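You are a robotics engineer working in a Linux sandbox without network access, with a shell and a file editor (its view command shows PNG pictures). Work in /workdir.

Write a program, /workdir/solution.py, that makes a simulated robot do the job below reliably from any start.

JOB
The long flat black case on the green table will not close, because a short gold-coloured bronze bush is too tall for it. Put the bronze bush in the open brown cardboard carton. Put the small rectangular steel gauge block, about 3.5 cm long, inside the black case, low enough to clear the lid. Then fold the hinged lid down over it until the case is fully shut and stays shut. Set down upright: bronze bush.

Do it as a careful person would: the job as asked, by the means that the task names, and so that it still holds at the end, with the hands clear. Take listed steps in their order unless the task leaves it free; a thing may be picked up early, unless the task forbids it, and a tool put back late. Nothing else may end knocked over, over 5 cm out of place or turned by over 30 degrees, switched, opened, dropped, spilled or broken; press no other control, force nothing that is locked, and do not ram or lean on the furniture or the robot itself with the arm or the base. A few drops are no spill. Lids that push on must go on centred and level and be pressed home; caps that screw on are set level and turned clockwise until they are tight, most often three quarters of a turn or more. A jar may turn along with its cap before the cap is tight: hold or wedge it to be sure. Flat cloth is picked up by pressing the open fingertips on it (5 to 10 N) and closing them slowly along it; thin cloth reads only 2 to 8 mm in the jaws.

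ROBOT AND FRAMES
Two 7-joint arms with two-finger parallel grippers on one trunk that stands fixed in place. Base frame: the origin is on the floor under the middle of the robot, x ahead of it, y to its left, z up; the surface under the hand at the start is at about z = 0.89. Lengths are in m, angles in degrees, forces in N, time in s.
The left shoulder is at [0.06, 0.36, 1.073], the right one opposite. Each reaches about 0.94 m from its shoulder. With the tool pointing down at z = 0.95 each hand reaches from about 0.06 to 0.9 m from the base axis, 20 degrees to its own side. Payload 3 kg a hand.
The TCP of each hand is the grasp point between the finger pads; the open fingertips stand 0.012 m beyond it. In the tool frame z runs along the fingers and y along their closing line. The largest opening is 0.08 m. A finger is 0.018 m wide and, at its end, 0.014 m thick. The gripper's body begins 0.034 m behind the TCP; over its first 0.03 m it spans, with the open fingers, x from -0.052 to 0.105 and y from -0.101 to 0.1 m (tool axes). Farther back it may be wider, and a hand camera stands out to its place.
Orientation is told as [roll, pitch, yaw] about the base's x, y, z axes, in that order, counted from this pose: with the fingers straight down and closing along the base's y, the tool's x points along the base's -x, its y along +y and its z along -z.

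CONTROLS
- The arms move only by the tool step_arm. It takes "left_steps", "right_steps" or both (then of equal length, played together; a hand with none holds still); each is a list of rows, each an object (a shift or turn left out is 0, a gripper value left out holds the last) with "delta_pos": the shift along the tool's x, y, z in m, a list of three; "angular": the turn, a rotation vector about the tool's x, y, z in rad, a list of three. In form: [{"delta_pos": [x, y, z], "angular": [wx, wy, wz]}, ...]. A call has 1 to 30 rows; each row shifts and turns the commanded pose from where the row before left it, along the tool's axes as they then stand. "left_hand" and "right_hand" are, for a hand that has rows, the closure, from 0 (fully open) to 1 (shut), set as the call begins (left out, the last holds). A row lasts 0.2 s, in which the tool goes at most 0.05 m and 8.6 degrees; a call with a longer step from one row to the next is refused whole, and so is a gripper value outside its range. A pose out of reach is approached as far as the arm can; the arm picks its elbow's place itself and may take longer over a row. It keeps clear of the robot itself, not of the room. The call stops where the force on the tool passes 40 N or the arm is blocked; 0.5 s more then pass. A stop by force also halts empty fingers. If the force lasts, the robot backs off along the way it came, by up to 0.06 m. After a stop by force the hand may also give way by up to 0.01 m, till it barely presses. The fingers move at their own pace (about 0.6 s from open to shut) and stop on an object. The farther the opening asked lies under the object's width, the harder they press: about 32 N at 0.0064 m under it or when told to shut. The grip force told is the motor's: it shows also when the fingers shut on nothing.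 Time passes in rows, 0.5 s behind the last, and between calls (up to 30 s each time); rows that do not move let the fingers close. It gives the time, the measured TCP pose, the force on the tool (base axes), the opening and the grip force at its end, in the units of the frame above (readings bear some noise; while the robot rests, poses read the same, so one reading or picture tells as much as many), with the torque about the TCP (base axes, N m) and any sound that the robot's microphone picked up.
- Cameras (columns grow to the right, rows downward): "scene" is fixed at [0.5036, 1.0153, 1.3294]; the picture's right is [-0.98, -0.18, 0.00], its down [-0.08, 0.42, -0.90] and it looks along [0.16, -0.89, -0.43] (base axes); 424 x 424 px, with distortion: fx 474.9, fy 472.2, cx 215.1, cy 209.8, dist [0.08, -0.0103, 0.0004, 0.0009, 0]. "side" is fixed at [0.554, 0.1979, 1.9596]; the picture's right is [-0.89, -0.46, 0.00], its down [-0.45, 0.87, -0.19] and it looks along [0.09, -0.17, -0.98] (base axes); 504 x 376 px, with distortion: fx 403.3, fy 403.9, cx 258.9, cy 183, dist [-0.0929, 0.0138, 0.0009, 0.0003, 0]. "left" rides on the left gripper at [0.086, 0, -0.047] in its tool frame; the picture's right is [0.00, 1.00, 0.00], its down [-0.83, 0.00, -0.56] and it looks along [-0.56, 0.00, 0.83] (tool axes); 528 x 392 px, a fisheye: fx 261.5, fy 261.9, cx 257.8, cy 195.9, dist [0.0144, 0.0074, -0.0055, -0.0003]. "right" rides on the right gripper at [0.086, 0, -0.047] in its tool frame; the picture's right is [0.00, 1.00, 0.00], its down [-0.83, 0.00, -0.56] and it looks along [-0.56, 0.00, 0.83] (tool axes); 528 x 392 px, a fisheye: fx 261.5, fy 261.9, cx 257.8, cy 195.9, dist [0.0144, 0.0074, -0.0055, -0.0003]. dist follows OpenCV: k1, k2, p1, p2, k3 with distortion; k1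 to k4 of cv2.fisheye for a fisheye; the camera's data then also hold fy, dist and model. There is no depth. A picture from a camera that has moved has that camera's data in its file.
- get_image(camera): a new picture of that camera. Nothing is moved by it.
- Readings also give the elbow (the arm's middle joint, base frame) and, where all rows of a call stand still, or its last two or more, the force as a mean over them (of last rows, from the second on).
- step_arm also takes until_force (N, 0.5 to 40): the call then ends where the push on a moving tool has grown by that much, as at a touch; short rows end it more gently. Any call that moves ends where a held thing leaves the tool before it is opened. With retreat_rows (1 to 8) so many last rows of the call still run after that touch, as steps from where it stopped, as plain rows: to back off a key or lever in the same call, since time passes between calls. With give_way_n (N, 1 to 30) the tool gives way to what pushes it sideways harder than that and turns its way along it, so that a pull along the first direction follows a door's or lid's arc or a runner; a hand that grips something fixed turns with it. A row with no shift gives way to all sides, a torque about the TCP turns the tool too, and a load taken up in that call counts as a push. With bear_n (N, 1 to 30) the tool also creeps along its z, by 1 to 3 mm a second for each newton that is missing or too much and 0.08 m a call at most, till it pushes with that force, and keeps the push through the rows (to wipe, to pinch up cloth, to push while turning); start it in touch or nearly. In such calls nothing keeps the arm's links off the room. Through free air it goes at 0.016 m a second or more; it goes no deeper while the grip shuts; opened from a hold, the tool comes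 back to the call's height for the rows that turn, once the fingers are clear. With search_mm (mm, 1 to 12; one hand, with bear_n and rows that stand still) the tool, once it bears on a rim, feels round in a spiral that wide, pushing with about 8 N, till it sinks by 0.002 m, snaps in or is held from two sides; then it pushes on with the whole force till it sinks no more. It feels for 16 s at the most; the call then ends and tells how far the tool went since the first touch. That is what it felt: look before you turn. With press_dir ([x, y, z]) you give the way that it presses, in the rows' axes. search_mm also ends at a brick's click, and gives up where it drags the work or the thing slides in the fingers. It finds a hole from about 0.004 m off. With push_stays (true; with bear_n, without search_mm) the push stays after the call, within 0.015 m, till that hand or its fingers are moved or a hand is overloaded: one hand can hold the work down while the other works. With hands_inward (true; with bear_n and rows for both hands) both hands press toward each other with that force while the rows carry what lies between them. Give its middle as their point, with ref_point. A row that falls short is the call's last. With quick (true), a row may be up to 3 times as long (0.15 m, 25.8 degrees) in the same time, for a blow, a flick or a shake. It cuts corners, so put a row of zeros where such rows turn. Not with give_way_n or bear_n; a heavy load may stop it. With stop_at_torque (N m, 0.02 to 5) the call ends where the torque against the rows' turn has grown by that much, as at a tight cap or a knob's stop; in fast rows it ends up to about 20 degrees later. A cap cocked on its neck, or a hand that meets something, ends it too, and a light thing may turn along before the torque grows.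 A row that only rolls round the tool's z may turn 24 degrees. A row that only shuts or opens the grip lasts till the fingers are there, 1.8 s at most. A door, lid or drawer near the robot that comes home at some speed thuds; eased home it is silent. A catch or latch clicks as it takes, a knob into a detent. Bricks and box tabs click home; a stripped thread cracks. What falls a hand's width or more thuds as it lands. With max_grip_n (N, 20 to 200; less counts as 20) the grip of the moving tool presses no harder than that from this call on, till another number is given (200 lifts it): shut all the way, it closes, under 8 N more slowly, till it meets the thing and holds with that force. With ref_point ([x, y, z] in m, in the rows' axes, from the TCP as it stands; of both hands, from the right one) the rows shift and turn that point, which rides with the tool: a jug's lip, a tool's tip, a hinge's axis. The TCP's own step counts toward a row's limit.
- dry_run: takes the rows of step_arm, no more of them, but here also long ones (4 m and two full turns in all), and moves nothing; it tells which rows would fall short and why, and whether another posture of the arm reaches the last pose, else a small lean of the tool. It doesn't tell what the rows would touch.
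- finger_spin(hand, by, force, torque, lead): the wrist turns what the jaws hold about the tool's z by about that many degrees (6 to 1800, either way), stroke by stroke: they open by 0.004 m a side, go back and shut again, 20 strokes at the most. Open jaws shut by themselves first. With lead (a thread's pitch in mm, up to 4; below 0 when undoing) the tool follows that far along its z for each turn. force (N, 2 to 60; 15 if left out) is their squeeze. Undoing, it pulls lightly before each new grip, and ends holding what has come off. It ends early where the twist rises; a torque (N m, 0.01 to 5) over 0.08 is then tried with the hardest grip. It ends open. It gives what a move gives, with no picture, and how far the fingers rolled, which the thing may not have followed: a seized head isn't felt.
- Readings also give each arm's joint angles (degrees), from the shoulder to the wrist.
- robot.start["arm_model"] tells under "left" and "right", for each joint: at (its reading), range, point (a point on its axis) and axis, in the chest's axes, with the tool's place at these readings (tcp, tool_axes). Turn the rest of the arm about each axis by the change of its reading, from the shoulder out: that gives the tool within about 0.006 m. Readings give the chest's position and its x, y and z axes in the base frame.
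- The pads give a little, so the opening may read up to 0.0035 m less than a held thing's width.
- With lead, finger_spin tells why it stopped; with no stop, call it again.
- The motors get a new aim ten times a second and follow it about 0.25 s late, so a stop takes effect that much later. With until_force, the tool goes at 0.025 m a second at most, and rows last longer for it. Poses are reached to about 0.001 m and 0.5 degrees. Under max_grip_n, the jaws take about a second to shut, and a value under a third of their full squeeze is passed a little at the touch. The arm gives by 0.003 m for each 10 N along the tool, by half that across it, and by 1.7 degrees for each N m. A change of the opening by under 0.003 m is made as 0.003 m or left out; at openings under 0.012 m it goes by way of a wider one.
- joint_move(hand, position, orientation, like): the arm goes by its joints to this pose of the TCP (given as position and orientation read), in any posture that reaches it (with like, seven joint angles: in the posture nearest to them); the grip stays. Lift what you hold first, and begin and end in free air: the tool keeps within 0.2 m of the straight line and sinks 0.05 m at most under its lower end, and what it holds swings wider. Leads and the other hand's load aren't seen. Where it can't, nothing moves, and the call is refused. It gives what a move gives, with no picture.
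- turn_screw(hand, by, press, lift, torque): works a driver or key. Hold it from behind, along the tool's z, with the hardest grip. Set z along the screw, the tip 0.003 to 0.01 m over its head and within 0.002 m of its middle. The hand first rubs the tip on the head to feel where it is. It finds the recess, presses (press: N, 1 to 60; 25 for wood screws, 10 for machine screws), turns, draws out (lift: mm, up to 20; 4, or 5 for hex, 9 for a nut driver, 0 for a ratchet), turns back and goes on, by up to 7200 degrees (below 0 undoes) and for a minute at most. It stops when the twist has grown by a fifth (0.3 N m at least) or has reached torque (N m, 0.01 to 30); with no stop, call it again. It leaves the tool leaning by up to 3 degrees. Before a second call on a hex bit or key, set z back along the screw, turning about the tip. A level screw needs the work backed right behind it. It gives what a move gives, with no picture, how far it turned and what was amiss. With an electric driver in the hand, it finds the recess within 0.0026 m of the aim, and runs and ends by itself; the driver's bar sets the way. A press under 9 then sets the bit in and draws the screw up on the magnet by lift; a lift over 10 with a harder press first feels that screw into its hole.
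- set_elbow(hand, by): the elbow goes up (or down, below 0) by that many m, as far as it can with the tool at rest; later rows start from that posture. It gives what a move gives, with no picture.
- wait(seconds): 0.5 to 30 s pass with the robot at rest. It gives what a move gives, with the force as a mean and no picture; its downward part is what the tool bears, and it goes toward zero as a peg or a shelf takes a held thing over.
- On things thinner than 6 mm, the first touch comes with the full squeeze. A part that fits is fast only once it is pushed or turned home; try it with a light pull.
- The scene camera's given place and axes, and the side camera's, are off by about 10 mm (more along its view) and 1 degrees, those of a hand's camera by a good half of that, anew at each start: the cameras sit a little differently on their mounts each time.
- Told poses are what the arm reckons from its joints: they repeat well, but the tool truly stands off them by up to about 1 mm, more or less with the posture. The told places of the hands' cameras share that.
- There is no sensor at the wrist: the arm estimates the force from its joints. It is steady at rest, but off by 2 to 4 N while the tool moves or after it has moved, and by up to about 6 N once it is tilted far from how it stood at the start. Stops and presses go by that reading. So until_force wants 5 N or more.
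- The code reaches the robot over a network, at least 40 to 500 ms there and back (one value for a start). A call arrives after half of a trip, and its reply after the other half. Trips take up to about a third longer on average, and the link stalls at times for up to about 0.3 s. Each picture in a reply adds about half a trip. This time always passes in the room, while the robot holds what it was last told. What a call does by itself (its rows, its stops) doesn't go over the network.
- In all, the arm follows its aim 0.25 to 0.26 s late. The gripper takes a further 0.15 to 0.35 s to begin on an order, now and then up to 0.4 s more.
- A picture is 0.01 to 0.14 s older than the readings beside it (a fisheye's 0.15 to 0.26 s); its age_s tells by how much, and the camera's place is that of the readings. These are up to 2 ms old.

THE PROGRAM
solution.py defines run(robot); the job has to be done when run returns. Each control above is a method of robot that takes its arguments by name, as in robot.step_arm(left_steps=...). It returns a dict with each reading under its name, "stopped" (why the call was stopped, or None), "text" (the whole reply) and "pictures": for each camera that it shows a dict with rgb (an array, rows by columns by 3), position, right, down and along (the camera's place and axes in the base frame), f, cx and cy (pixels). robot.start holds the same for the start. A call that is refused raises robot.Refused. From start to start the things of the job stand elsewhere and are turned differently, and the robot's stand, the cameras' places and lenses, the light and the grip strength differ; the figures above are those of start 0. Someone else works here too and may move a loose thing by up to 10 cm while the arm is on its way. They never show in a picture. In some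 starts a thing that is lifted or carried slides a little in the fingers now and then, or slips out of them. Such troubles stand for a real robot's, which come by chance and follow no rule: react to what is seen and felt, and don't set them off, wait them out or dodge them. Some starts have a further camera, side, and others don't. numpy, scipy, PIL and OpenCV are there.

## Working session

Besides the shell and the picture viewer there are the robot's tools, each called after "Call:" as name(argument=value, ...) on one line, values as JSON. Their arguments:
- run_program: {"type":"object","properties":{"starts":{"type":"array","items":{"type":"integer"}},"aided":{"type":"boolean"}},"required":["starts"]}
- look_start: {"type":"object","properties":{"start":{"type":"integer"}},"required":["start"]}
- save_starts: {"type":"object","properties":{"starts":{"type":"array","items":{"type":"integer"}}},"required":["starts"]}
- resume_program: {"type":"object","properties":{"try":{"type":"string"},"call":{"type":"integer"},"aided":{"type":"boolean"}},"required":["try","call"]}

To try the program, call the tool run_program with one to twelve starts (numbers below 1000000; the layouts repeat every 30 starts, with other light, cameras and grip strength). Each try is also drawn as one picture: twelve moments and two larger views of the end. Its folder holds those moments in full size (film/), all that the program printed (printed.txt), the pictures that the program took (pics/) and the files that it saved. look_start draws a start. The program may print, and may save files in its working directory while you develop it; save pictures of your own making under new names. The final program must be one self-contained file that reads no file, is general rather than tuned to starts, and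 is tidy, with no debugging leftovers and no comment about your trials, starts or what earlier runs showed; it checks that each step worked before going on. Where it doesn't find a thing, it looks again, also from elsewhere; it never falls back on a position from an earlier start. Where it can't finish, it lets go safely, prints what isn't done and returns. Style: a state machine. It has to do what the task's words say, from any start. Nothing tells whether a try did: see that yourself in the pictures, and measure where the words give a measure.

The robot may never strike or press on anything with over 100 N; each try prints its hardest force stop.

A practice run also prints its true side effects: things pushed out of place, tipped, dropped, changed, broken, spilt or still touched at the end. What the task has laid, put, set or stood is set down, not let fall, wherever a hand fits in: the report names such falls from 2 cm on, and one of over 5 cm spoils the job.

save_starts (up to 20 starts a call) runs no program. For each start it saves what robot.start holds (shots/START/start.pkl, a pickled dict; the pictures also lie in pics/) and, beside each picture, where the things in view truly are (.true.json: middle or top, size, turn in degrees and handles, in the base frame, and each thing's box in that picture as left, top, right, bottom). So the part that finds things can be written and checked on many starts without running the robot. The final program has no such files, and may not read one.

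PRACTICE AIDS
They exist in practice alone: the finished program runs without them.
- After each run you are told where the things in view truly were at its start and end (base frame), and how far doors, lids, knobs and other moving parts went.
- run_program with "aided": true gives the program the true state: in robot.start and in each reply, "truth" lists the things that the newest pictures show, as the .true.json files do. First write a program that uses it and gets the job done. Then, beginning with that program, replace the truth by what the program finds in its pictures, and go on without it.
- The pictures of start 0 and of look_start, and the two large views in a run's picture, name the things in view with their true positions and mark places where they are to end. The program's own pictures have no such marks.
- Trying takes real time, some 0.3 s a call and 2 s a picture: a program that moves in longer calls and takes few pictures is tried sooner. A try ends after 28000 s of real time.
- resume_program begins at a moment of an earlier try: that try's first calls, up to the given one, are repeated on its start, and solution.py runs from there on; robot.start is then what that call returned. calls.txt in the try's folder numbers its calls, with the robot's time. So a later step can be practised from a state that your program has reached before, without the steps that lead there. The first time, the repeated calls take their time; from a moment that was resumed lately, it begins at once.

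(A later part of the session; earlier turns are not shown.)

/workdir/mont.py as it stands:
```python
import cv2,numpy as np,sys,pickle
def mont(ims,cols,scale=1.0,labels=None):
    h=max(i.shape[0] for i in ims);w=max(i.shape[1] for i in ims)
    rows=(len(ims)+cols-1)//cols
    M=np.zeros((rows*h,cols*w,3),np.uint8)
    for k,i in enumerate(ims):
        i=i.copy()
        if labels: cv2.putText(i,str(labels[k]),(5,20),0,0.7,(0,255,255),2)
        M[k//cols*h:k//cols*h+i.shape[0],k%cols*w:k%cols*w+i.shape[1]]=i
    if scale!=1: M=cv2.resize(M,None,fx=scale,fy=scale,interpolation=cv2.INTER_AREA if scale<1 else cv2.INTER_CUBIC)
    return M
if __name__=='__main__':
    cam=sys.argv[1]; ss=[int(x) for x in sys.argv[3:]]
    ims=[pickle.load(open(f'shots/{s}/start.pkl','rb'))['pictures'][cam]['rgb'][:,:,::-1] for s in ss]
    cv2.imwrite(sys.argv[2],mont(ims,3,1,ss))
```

View /workdir/pics/m_side.png

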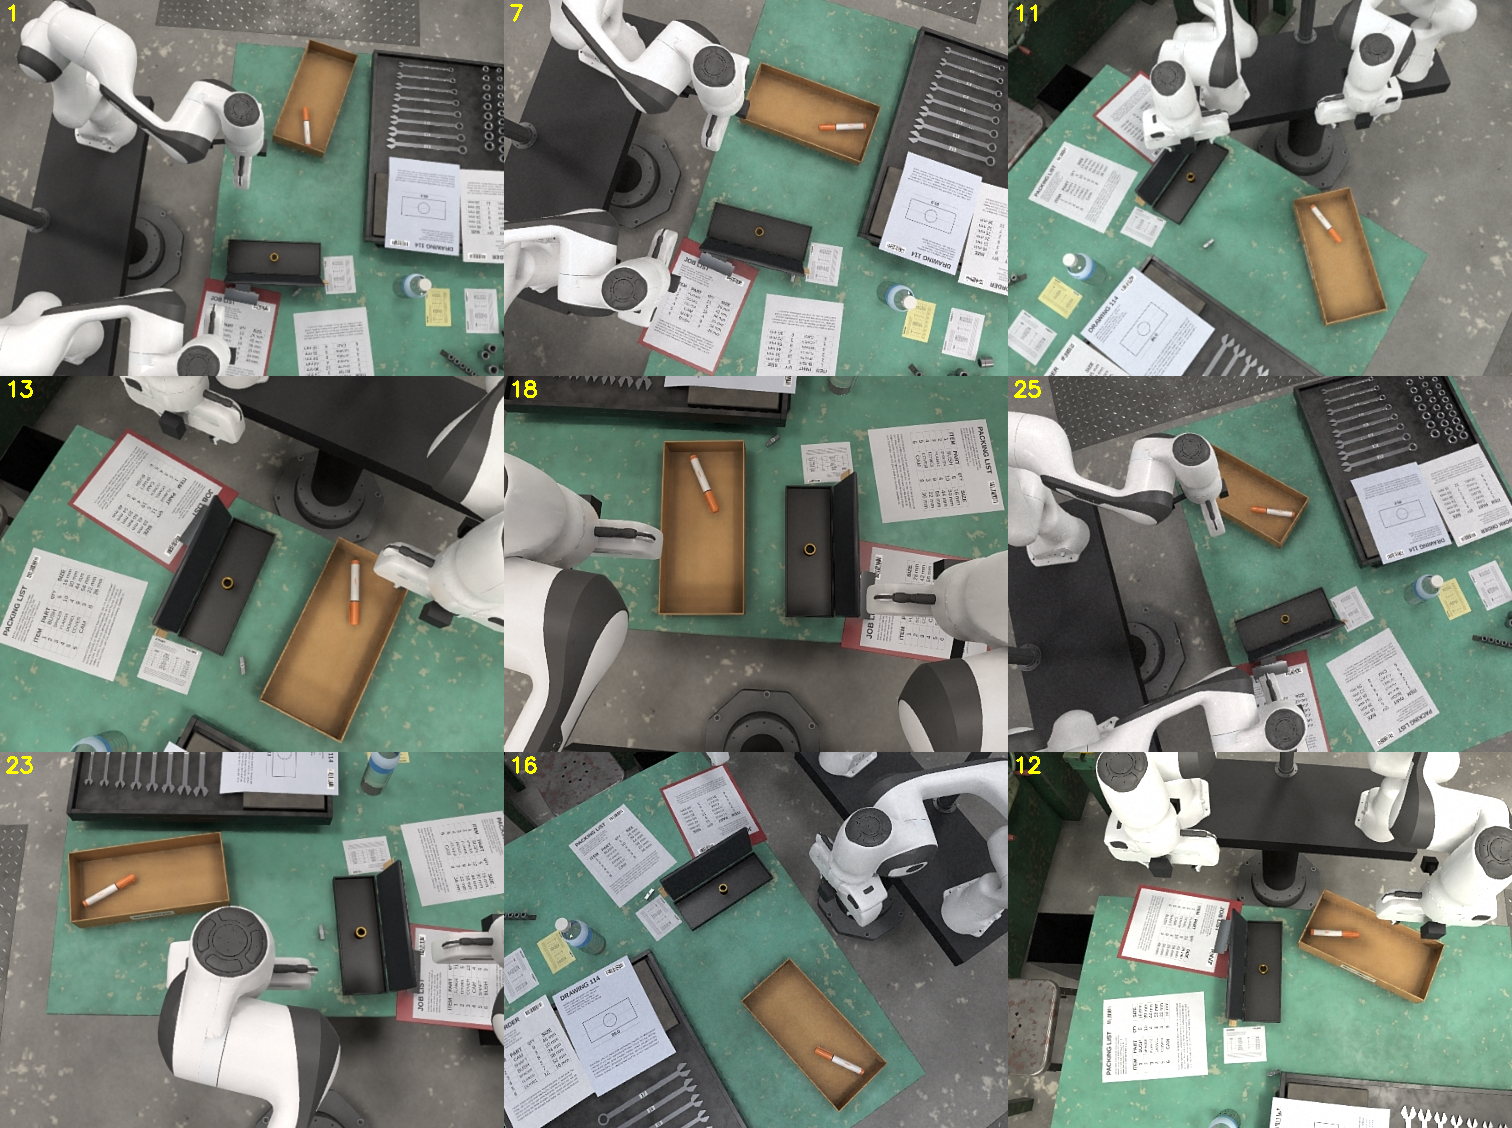

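View /workdir/pics/m_left.png

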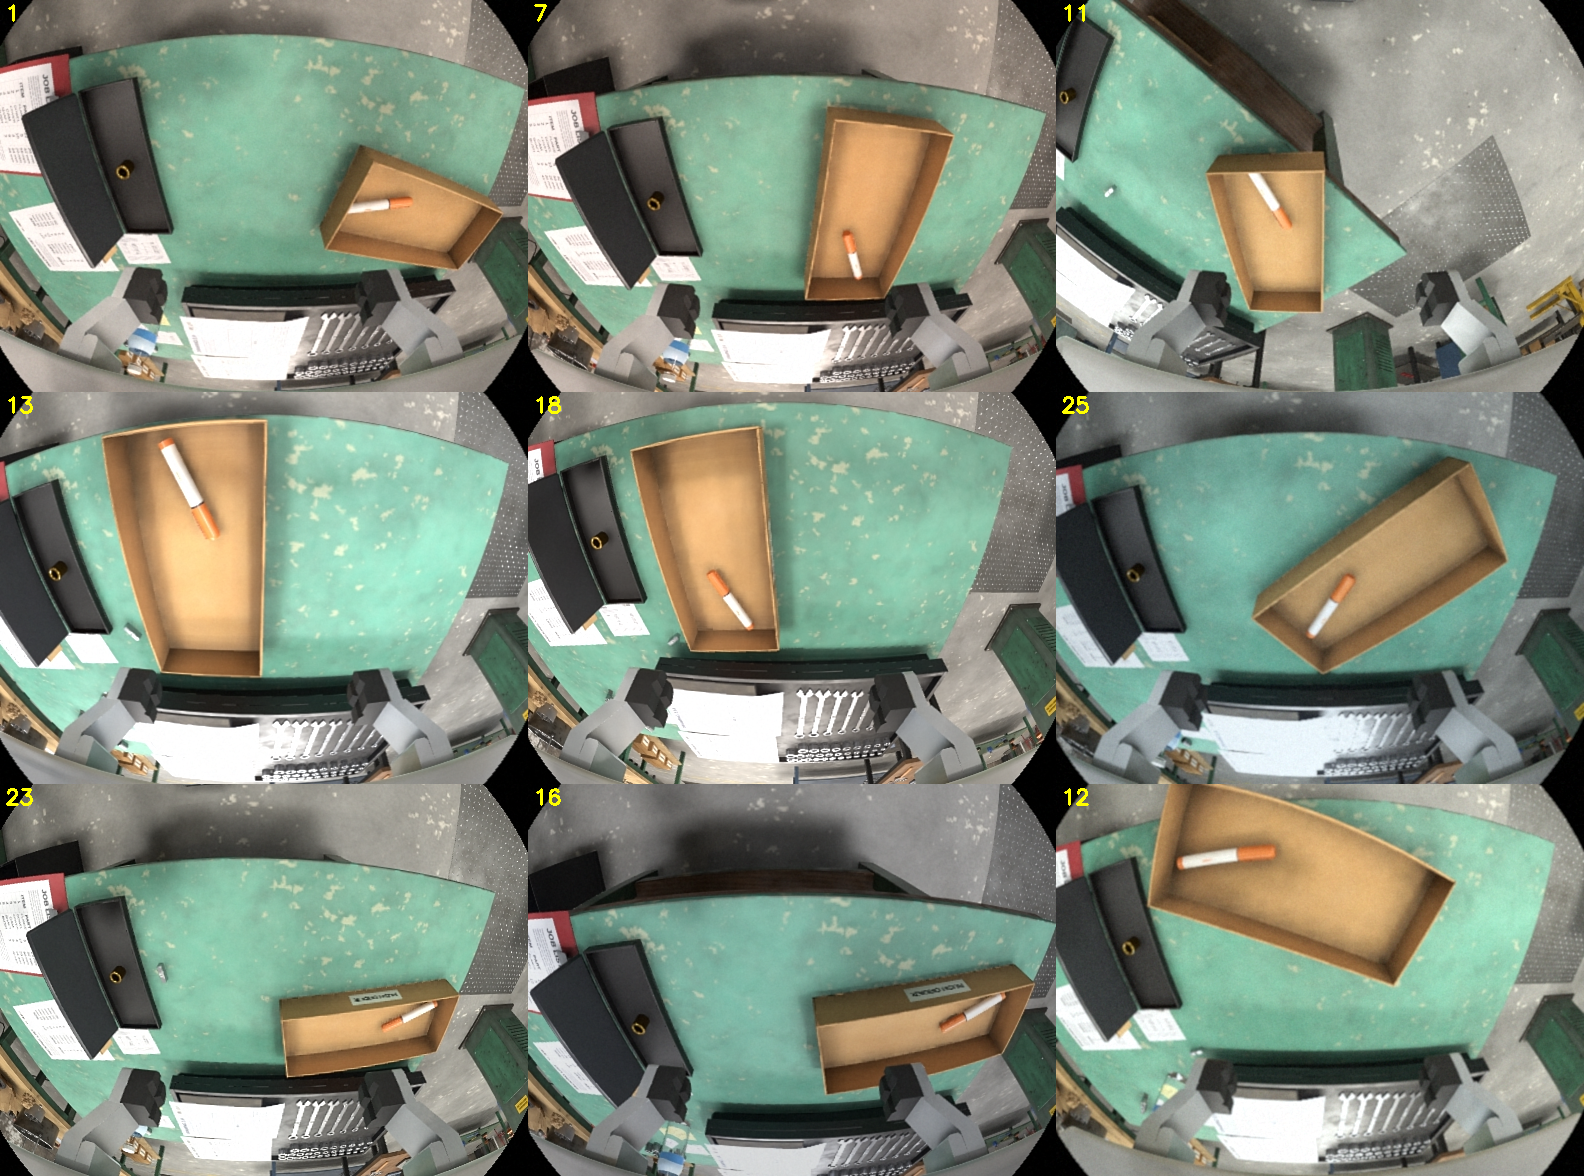

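View /workdir/pics/m_right.png

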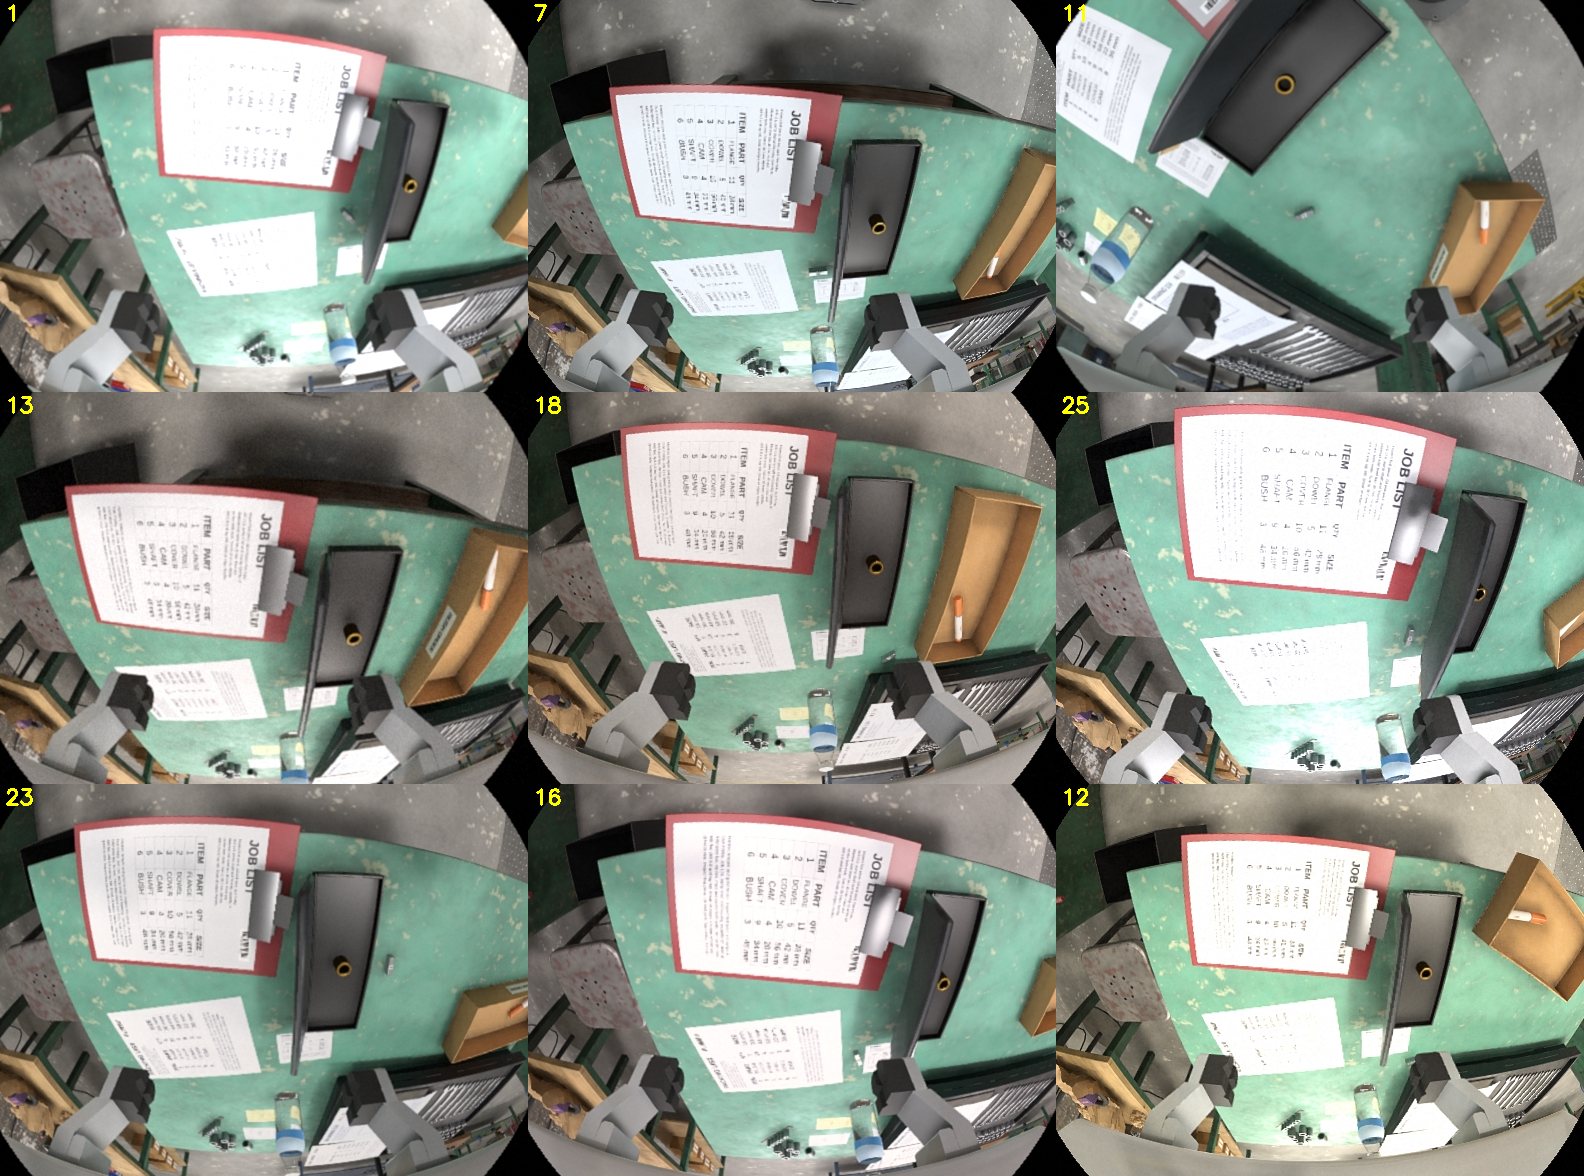

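View /workdir/pics/m_scene.png

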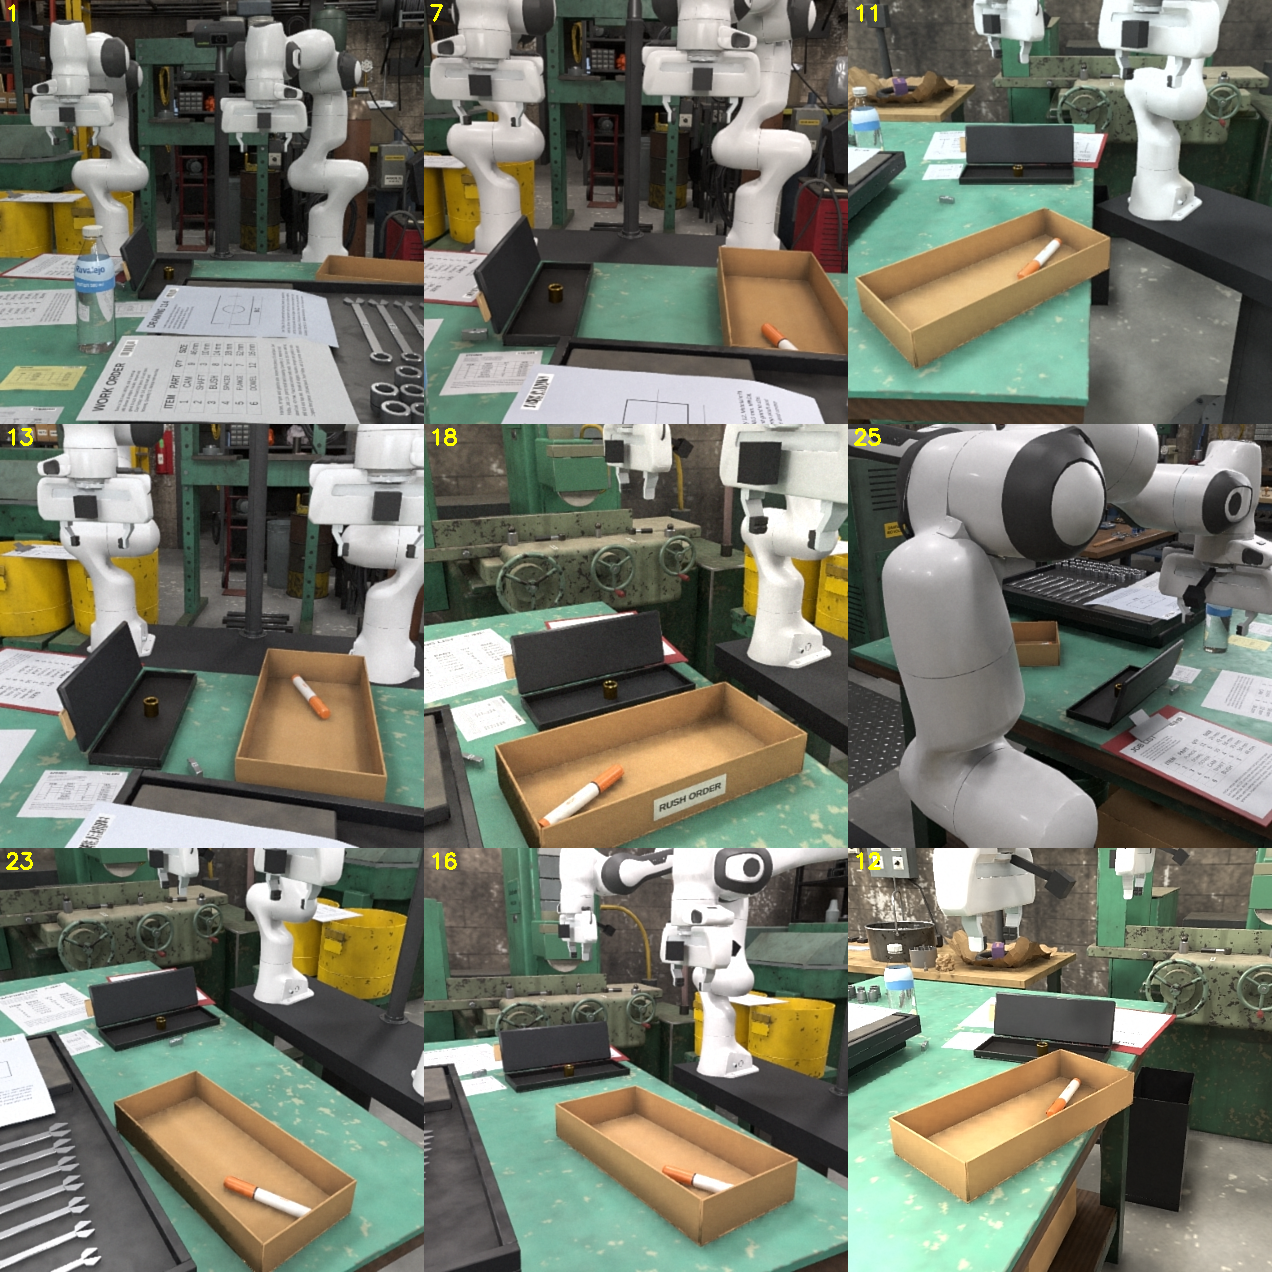

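```bash
cd /workdir; cat > camlib.py <<'E'
import numpy as np, cv2, pickle, json
from scipy.spatial.transform import Rotation as Rot
R0=np.diag([-1.,1,-1])
def rpy2R(o): return Rot.from_euler('xyz',o,degrees=True).as_matrix()@R0
def proj(p,X):
    X=np.asarray(X,float)
    R=np.array([p['right'],p['down'],p['along']]);C=(X-np.array(p['position']))@R.T
    d=p['dist']
    if p['model']=='fisheye':
        r=np.hypot(C[...,0],C[...,1])+1e-12;th=np.arctan2(r,C[...,2]);t2=th*th
        td=th*(1+t2*(d[0]+t2*(d[1]+t2*(d[2]+t2*d[3]))))
        x=C[...,0]/r*td;y=C[...,1]/r*td
    else:
        a=C[...,0]/C[...,2];b=C[...,1]/C[...,2];r2=a*a+b*b;k=1+r2*(d[0]+r2*(d[1]+r2*d[4]))
        x=a*k+2*d[2]*a*b+d[3]*(r2+2*a*a);y=b*k+d[2]*(r2+2*b*b)+2*d[3]*a*b
    return np.stack([x*p['f']+p['cx'],y*p['fy']+p['cy']],-1)
def load(s): return pickle.load(open(f'shots/{s}/start.pkl','rb'))
E
python3 - <<'E'
from camlib import *
from mont import mont
ims=[];L=[]
for s in range(30):
    st=load(s);p=st['pictures']['scene']
    for h in('left','right'):
        P=np.array(st[h+'_position']);c=P+[0,0,0.07]
        d=(c-p['position'])@p['along']
        if d<0.2: continue
        uv=proj(p,c);r=int(0.14*p['f']/d)
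        H,W=p['rgb'].shape[:2]
        if r*.6<uv[0]<W-r*.6 and r*.5<uv[1]<H-r*.6:
            M=np.array([[200/r,0,200-uv[0]*200/r],[0,200/r,200-uv[1]*200/r]])
            im=cv2.warpAffine(p['rgb'][:,:,::-1],M,(400,400),flags=cv2.INTER_CUBIC)
            v=c-p['position']
            ims.append((d,im,f'{s}{h[0]} az{np.degrees(np.arctan2(v[1],v[0])):.0f} d{d:.2f}'))
ims.sort(key=lambda a:a[0])
print([a[2] for a in ims])
ims=ims[:12]
cv2.imwrite('pics/hands.png',mont([a[1] for a in ims],4,1,[a[2] for a in ims]))
E
```

```text
['14l az-113 d0.69', '0l az-92 d0.71', '3l az-43 d0.76', '19l az-140 d0.78', '26l az-110 d0.84', '7l az177 d0.88', '28l az-120 d0.88', '17r az-149 d0.88', '13r az-156 d0.89', '17l az-176 d0.90', '27l az-130 d0.91', '16l az-123 d0.92', '7r az-160 d0.93', '24r az-149 d0.95', '19r az-123 d1.07', '21r az-76 d1.10', '8l az-129 d1.14', '3r az-61 d1.16', '4r az-88 d1.17', '22l az-137 d1.20', '25l az45 d1.20', '15r az-76 d1.21', '2l az-160 d1.22', '28r az-110 d1.25', '16r az-110 d1.31', '1l az180 d1.34', '2r az-137 d1.34', '27r az-111 d1.36', '1r az-161 d1.40', '22r az-121 d1.54', '8r az-119 d1.55']
```

View /workdir/pics/hands.png

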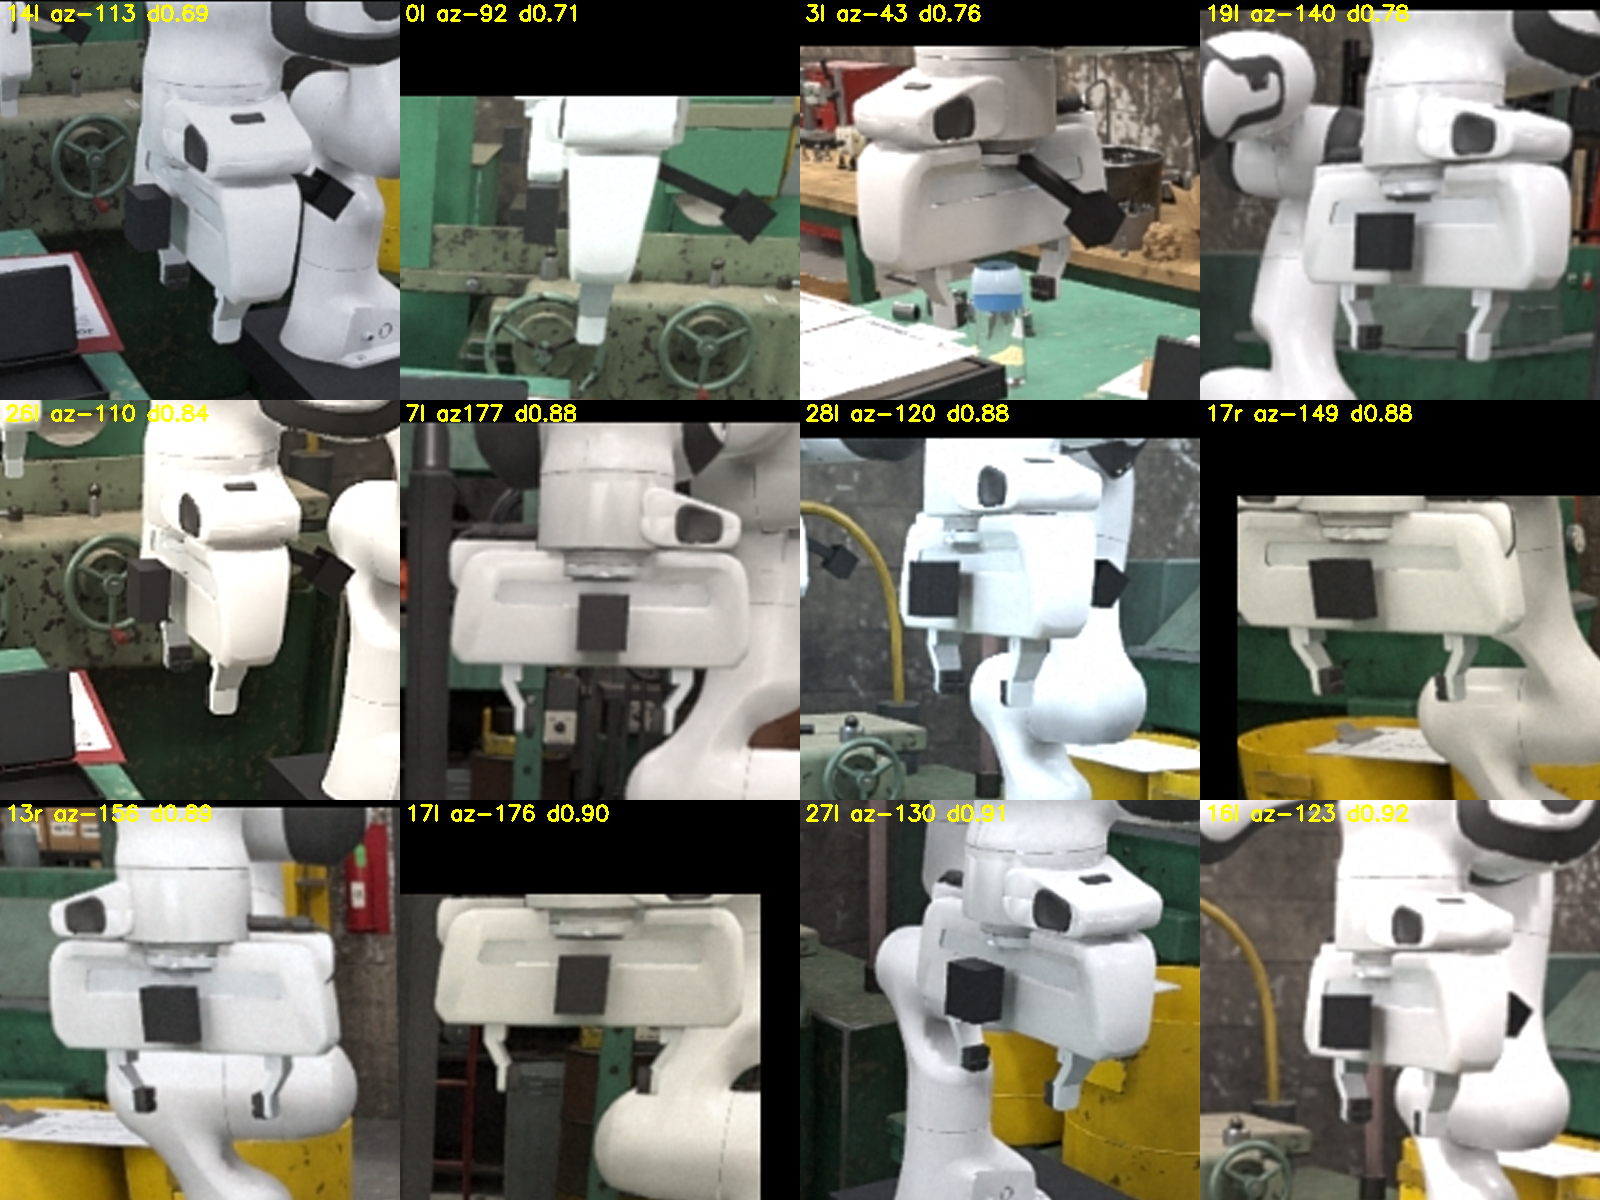

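```bash
cd /workdir; cat > exp_base.py <<'E'
import numpy as np, cv2, pickle, time
from scipy.spatial.transform import Rotation as Rot
R0=np.diag([-1.,1,-1])
def rpy2R(o): return Rot.from_euler('xyz',o,degrees=True).as_matrix()@R0
def ori(yaw,lean=0,toward=0):
    # hand body leans toward azimuth `toward`
    a=np.radians(toward)
    return Rot.from_rotvec(np.radians(lean)*np.array([-np.sin(a),np.cos(a),0])).as_matrix()@Rot.from_euler('z',yaw,degrees=True).as_matrix()@R0
class B:
    def __init__(s,robot): s.r=robot; s.last=robot.start; s.n=0
    def pose(s,h): return np.array(s.last[h+'_position']),rpy2R(s.last[h+'_orientation'])
    def rows(s,h,way,step=0.045,ang=8):
        p,R=s.pose(h);out=[]
        for q,Q in way:
            q=np.array(q,float)
            rv=Rot.from_matrix(R.T@Q).as_rotvec()
            n=int(max(1,np.ceil(np.linalg.norm(q-p)/step),np.ceil(np.degrees(np.linalg.norm(rv))/ang)))
            d=(q-p)/n
            for i in range(n):
                out.append(dict(delta_pos=(R.T@d).tolist(),angular=(rv/n).tolist()))
                R=R@Rot.from_rotvec(rv/n).as_matrix()
            p=q
        return out
    def go(s,h,way,step=0.045,ang=8,grip=None,**kw):
        rows=s.rows(h,way,step,ang)
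        for i in range(0,len(rows),30):
            a={h+'_steps':rows[i:i+30]}
            if grip is not None: a[h+'_hand']=grip
            s.last=s.r.step_arm(**a,**kw)
            if s.last['stopped']: break
        l=s.last
        print(h,'want',np.round(way[-1][0],4),'got',l[h+'_position'],l[h+'_orientation'],'F',l[h+'_ft_force'],'w',l[h+'_gripper_width'],l[h+'_grasp_force'],'j',l[h+'_joint angles'],'t',l['t'],'stop',l['stopped'],list(l.get('pictures',{})))
        return l
    def pic(s,cam):
        r=s.r.get_image(camera=cam); s.n+=1
        pickle.dump((r,s.last),open(f'img{s.n:02d}_{cam}.pkl','wb'))
        return r
def truth(r,name):
    for t in r.get('truth',[]):
        if t['name']==name: return t
E
cat exp_base.py > solution.py; cat >> solution.py <<'E'
def run(robot):
    b=B(robot)
    # right hand posed, left camera looks at it from its side
    b.go('right',[([0.55,-0.15,1.2],ori(0))])
    b.go('left',[([0.55,0.15,1.25],ori(-90)),([0.55,0.12,1.25],ori(-90,50,90))])
    r=b.pic('left'); print(r.keys()); print(r['text'])
    b.go('right',[([0.55,-0.15,1.2],ori(90))])
    r=b.pic('left')
    b.go('right',[([0.45,-0.45,1.2],ori(0))])
    print(b.last['text'])
    T=truth(robot.start,'black gauge case');c=np.array(T['centre']);a=np.radians(T['yaw']-90)
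    U=np.array([np.cos(a),np.sin(a),0]);V=np.array([-np.sin(a),np.cos(a),0]);Z=np.array([0,0,1.])
    P=lambda u,v,z: np.array([c[0],c[1],0])+u*U+v*V+z*Z
    yaw=T['yaw']-180
    b.go('left',[(P(0,0,1.15),ori(yaw))]); b.pic('left')
    b.go('left',[(P(0,0.0,1.0),ori(yaw,10,93))]); b.pic('left')
    b.go('left',[(P(0,0.0,0.912),ori(yaw,10,93))],grip=0.35); b.pic('left')
    b.go('left',[(P(0,0.0,0.912),ori(yaw,10,93))]*4,grip=1); b.pic('left')
    b.go('left',[(P(0,0.0,1.0),ori(yaw,10,93))]); r=b.pic('left'); print(truth(r,'bronze bush'))
    T=truth(robot.start,'open parts carton');k=np.array(T['centre'])
    b.go('left',[([k[0]-.02,k[1]+.03,1.0],ori(yaw,10,93))]); r=b.pic('left'); print(truth(r,'bronze bush'))
    b.go('left',[([k[0]-.02,k[1]+.03,0.92],ori(yaw,10,93))]);
    b.go('left',[([k[0]-.02,k[1]+.03,0.905],ori(yaw,10,93))],step=0.002,until_force=6);
    p,R=b.pose('left')
    b.go('left',[(p,R)]*4,grip=0.4)
    b.go('left',[(p+[0,0,.15],R)]); r=b.pic('left'); print(truth(r,'bronze bush'))
    # lid
    b.go('left',[(P(0,-0.11,1.06),ori(yaw))],grip=1)
    print(robot.dry_run(left_steps=b.rows('left',[(P(0,-0.11,1.0),ori(yaw)),(P(0.4,-0.11,1.0),ori(yaw))],1,90)))
    b.pic('left')
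    b.go('left',[(P(0,-0.11,1.0),ori(yaw))])
    for v in np.arange(-0.10,0.0,0.01):
        b.go('left',[(P(0,v,1.0),ori(yaw))],step=0.005)
        r=b.pic('side'); print(round(v,3),truth(r,'gauge case lid'),truth(r,'black gauge case'), b.last['text'][-150:])
    b.go('left',[(P(0,0,1.15),ori(yaw))]); b.pic('left')
E
```

```text
(no output)
```

Call:
run_program(starts=[0], aided=true)

```text
start 0: the program ran to its end; ended at 53 s after 49 calls; force stops 3, the hardest at 50 N; side effects: none; picture: runs/003_start0/film.png
truly, at the start (base frame, m): bronze bush middle [0.659, -0.065, 0.906], turned 90.0 degrees; parts carton top [0.742, 0.42, 0.893], turned 93.0 degrees; gauge block middle [0.909, 0.204, 0.897], turned -111.0 degrees; gauge case top [0.659, -0.065, 0.894], turned 93.0 degrees; gauge case lid middle [0.664, -0.134, 0.955], turned to 105.0 degrees (shut 0.0, open 105.0); red clipboard clip middle [0.573, -0.182, 0.901], turned to -0.0 degrees (shut 0.0, open 28.0); red clipboard middle [0.559, -0.312, 0.896], turned 84.0 degrees; job list sheet middle [0.559, -0.325, 0.893], its own corners [[0.441, -0.449, 0.893], [0.65, -0.47, 0.893], [0.677, -0.201, 0.893], [0.468, -0.181, 0.893]], 100% lying open; black gauge case middle [0.659, -0.065, 0.899], turned 93.0 degrees; marker pen middle [0.751, 0.321, 0.902], turned 116.0 degrees; open parts carton middle [0.742, 0.42, 0.92], turned 93.0 degrees; packing list sheet middle [0.861, -0.341, 0.89], its own corners [[0.943, -0.185, 0.89], [0.73, -0.223, 0.891], [0.778, -0.497, 0.89], [0.991, -0.46, 0.89]], 100% lying open
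truly, at the end (base frame, m): bronze bush middle [0.722, 0.449, 0.905], turned 90.0 degrees; parts carton top [0.742, 0.42, 0.893], turned 93.0 degrees; gauge block middle [0.909, 0.204, 0.897], turned -111.0 degrees; gauge case top [0.659, -0.114, 0.894], turned 81.0 degrees; gauge case lid middle [0.66, -0.115, 0.918], turned to 4.4 degrees (shut 0.0, open 105.0); black gauge case middle [0.659, -0.114, 0.899], turned 81.0 degrees; red clipboard clip middle [0.569, -0.195, 0.901], turned to -0.0 degrees (shut 0.0, open 28.0); stores slip middle [0.859, -0.098, 0.89], its own corners [[0.912, -0.146, 0.89], [0.896, -0.037, 0.89], [0.807, -0.049, 0.89], [0.823, -0.158, 0.89]], 100% lying open; job list sheet middle [0.557, -0.339, 0.893], its own corners [[0.442, -0.466, 0.893], [0.651, -0.482, 0.893], [0.672, -0.213, 0.893], [0.463, -0.196, 0.893]], 100% lying open; red clipboard middle [0.557, -0.326, 0.896], turned 85.0 degrees; lid middle [1.051, -0.12, 1.09], turned 90.0 degrees; packing list sheet middle [0.861, -0.341, 0.89], its own corners [[0.943, -0.185, 0.89], [0.73, -0.223, 0.891], [0.778, -0.497, 0.89], [0.991, -0.46, 0.89]], 100% lying open; water bottle middle [1.051, -0.12, 0.991], turned 90.0 degrees
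truly, parts that move: gauge case lid turns from 0 (shut) to 105 (open) degrees: 105 at the start, 4.4 to 105 on the way, 4.4 at the end; red clipboard clip turns from 0 (shut) to 28 (open) degrees: -0 at the start, -0 to -0 on the way, -0 at the end
.062, 0.899], 'size': [0.1, 0.28, 0.018], 'yaw': 93.0, 'tilt': 0, 'foot_top_z': [0.89, 0.908]} n row 3 (left hand): the force on the tool passed its limit at 50 N (the readings are from after the stop); the commanded pose is now the measured one
left want [ 0.6606 -0.095   1.    ] got [0.6625, -0.092, 1.0172] [0.7, -0.2, -86.8] F [-0.6, 8.8, 32.9] w 0.0 0.0 j [36.6, 41.8, 0.6, 64.8, -0.7, 72.8, -49.6] t 48.0 stop None []
-0.03 {'name': 'gauge case lid', 'centre': [0.662, -0.099, 0.957], 'handles': [[0.809, -0.094, 0.958]], 'moves': 'turns', 'axis': [1.0, 0.05, 0.0], 'pivot': [0.661, -0.112, 0.908], 'now': 67.8, 'shut_open': [0.0, 105.0]} {'name': 'black gauge case', 'centre': [0.658, -0.062, 0.899], 'size': [0.1, 0.28, 0.018], 'yaw': 93.0, 'tilt': 0, 'foot_top_z': [0.89, 0.908]} position: [-0.0008, 0.0003, 1.0731]
chest axes: [[1.0, 0.0, 0.0007], [0.0, 1.0, -0.0004], [-0.0007, 0.0004, 1.0]]
stops so far: 3, the hardest at 50 N
left want [ 0.66  -0.085  1.   ] got [0.6573, -0.0883, 0.9823] [-0.7, 0.1, -87.3] F [0.4, 0.3, 3.4] w 0.0 0.0 j [36.2, 42.1, 0.9, 69.1, -0.3, 69.3, -50.3] t 49.5 stop None []
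-0.02 {'name': 'gauge case lid', 'centre': [0.66, -0.115, 0.918], 'handles': [[0.806, -0.139, 0.92]], 'moves': 'turns', 'axis': [0.99, -0.16, 0.0], 'pivot': [0.651, -0.164, 0.908], 'now': 4.4, 'shut_open': [0.0, 105.0]} {'name': 'black gauge case', 'centre': [0.659, -0.114, 0.899], 'size': [0.1, 0.28, 0.018], 'yaw': 81.0, 'tilt': 0, 'foot_top_z': [0.89, 0.908]} ]
chest position: [-0.0002, 0.0001, 1.073]
chest axes: [[1.0, 0.0, 0.0001], [0.0, 1.0, 0.0], [-0.0001, 0.0, 1.0]]
stops so far: 3, the hardest at 50 N
left want [ 0.6595 -0.075   1.    ] got [0.6604, -0.0755, 0.9991] [-0.2, 0.1, -86.8] F [0.2, 0.2, 0.2] w 0.0 0.0 j [35.5, 39.8, 0.7, 70.6, -0.5, 69.8, -50.6] t 51.3 stop None []
-0.01 {'name': 'gauge case lid', 'centre': [0.66, -0.115, 0.918], 'handles': [[0.806, -0.139, 0.92]], 'moves': 'turns', 'axis': [0.99, -0.16, 0.0], 'pivot': [0.651, -0.164, 0.908], 'now': 4.4, 'shut_open': [0.0, 105.0]} {'name': 'black gauge case', 'centre': [0.659, -0.114, 0.899], 'size': [0.1, 0.28, 0.018], 'yaw': 81.0, 'tilt': 0, 'foot_top_z': [0.89, 0.908]}  -180.0]
chest position: [-0.0001, 0.0001, 1.073]
chest axes: [[1.0, 0.0, 0.0], [0.0, 1.0, 0.0], [0.0, 0.0, 1.0]]
stops so far: 3, the hardest at 50 N
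left want [ 0.659 -0.065  1.15 ] got [0.6577, -0.0642, 1.1503] [0.0, -0.1, -86.8] F [-1.3, 0.6, 0.5] w 0.0 0.1 j [34.6, 38.8, 1.5, 50.1, -0.9, 91.0, -51.1] t 52.8 stop None []
```

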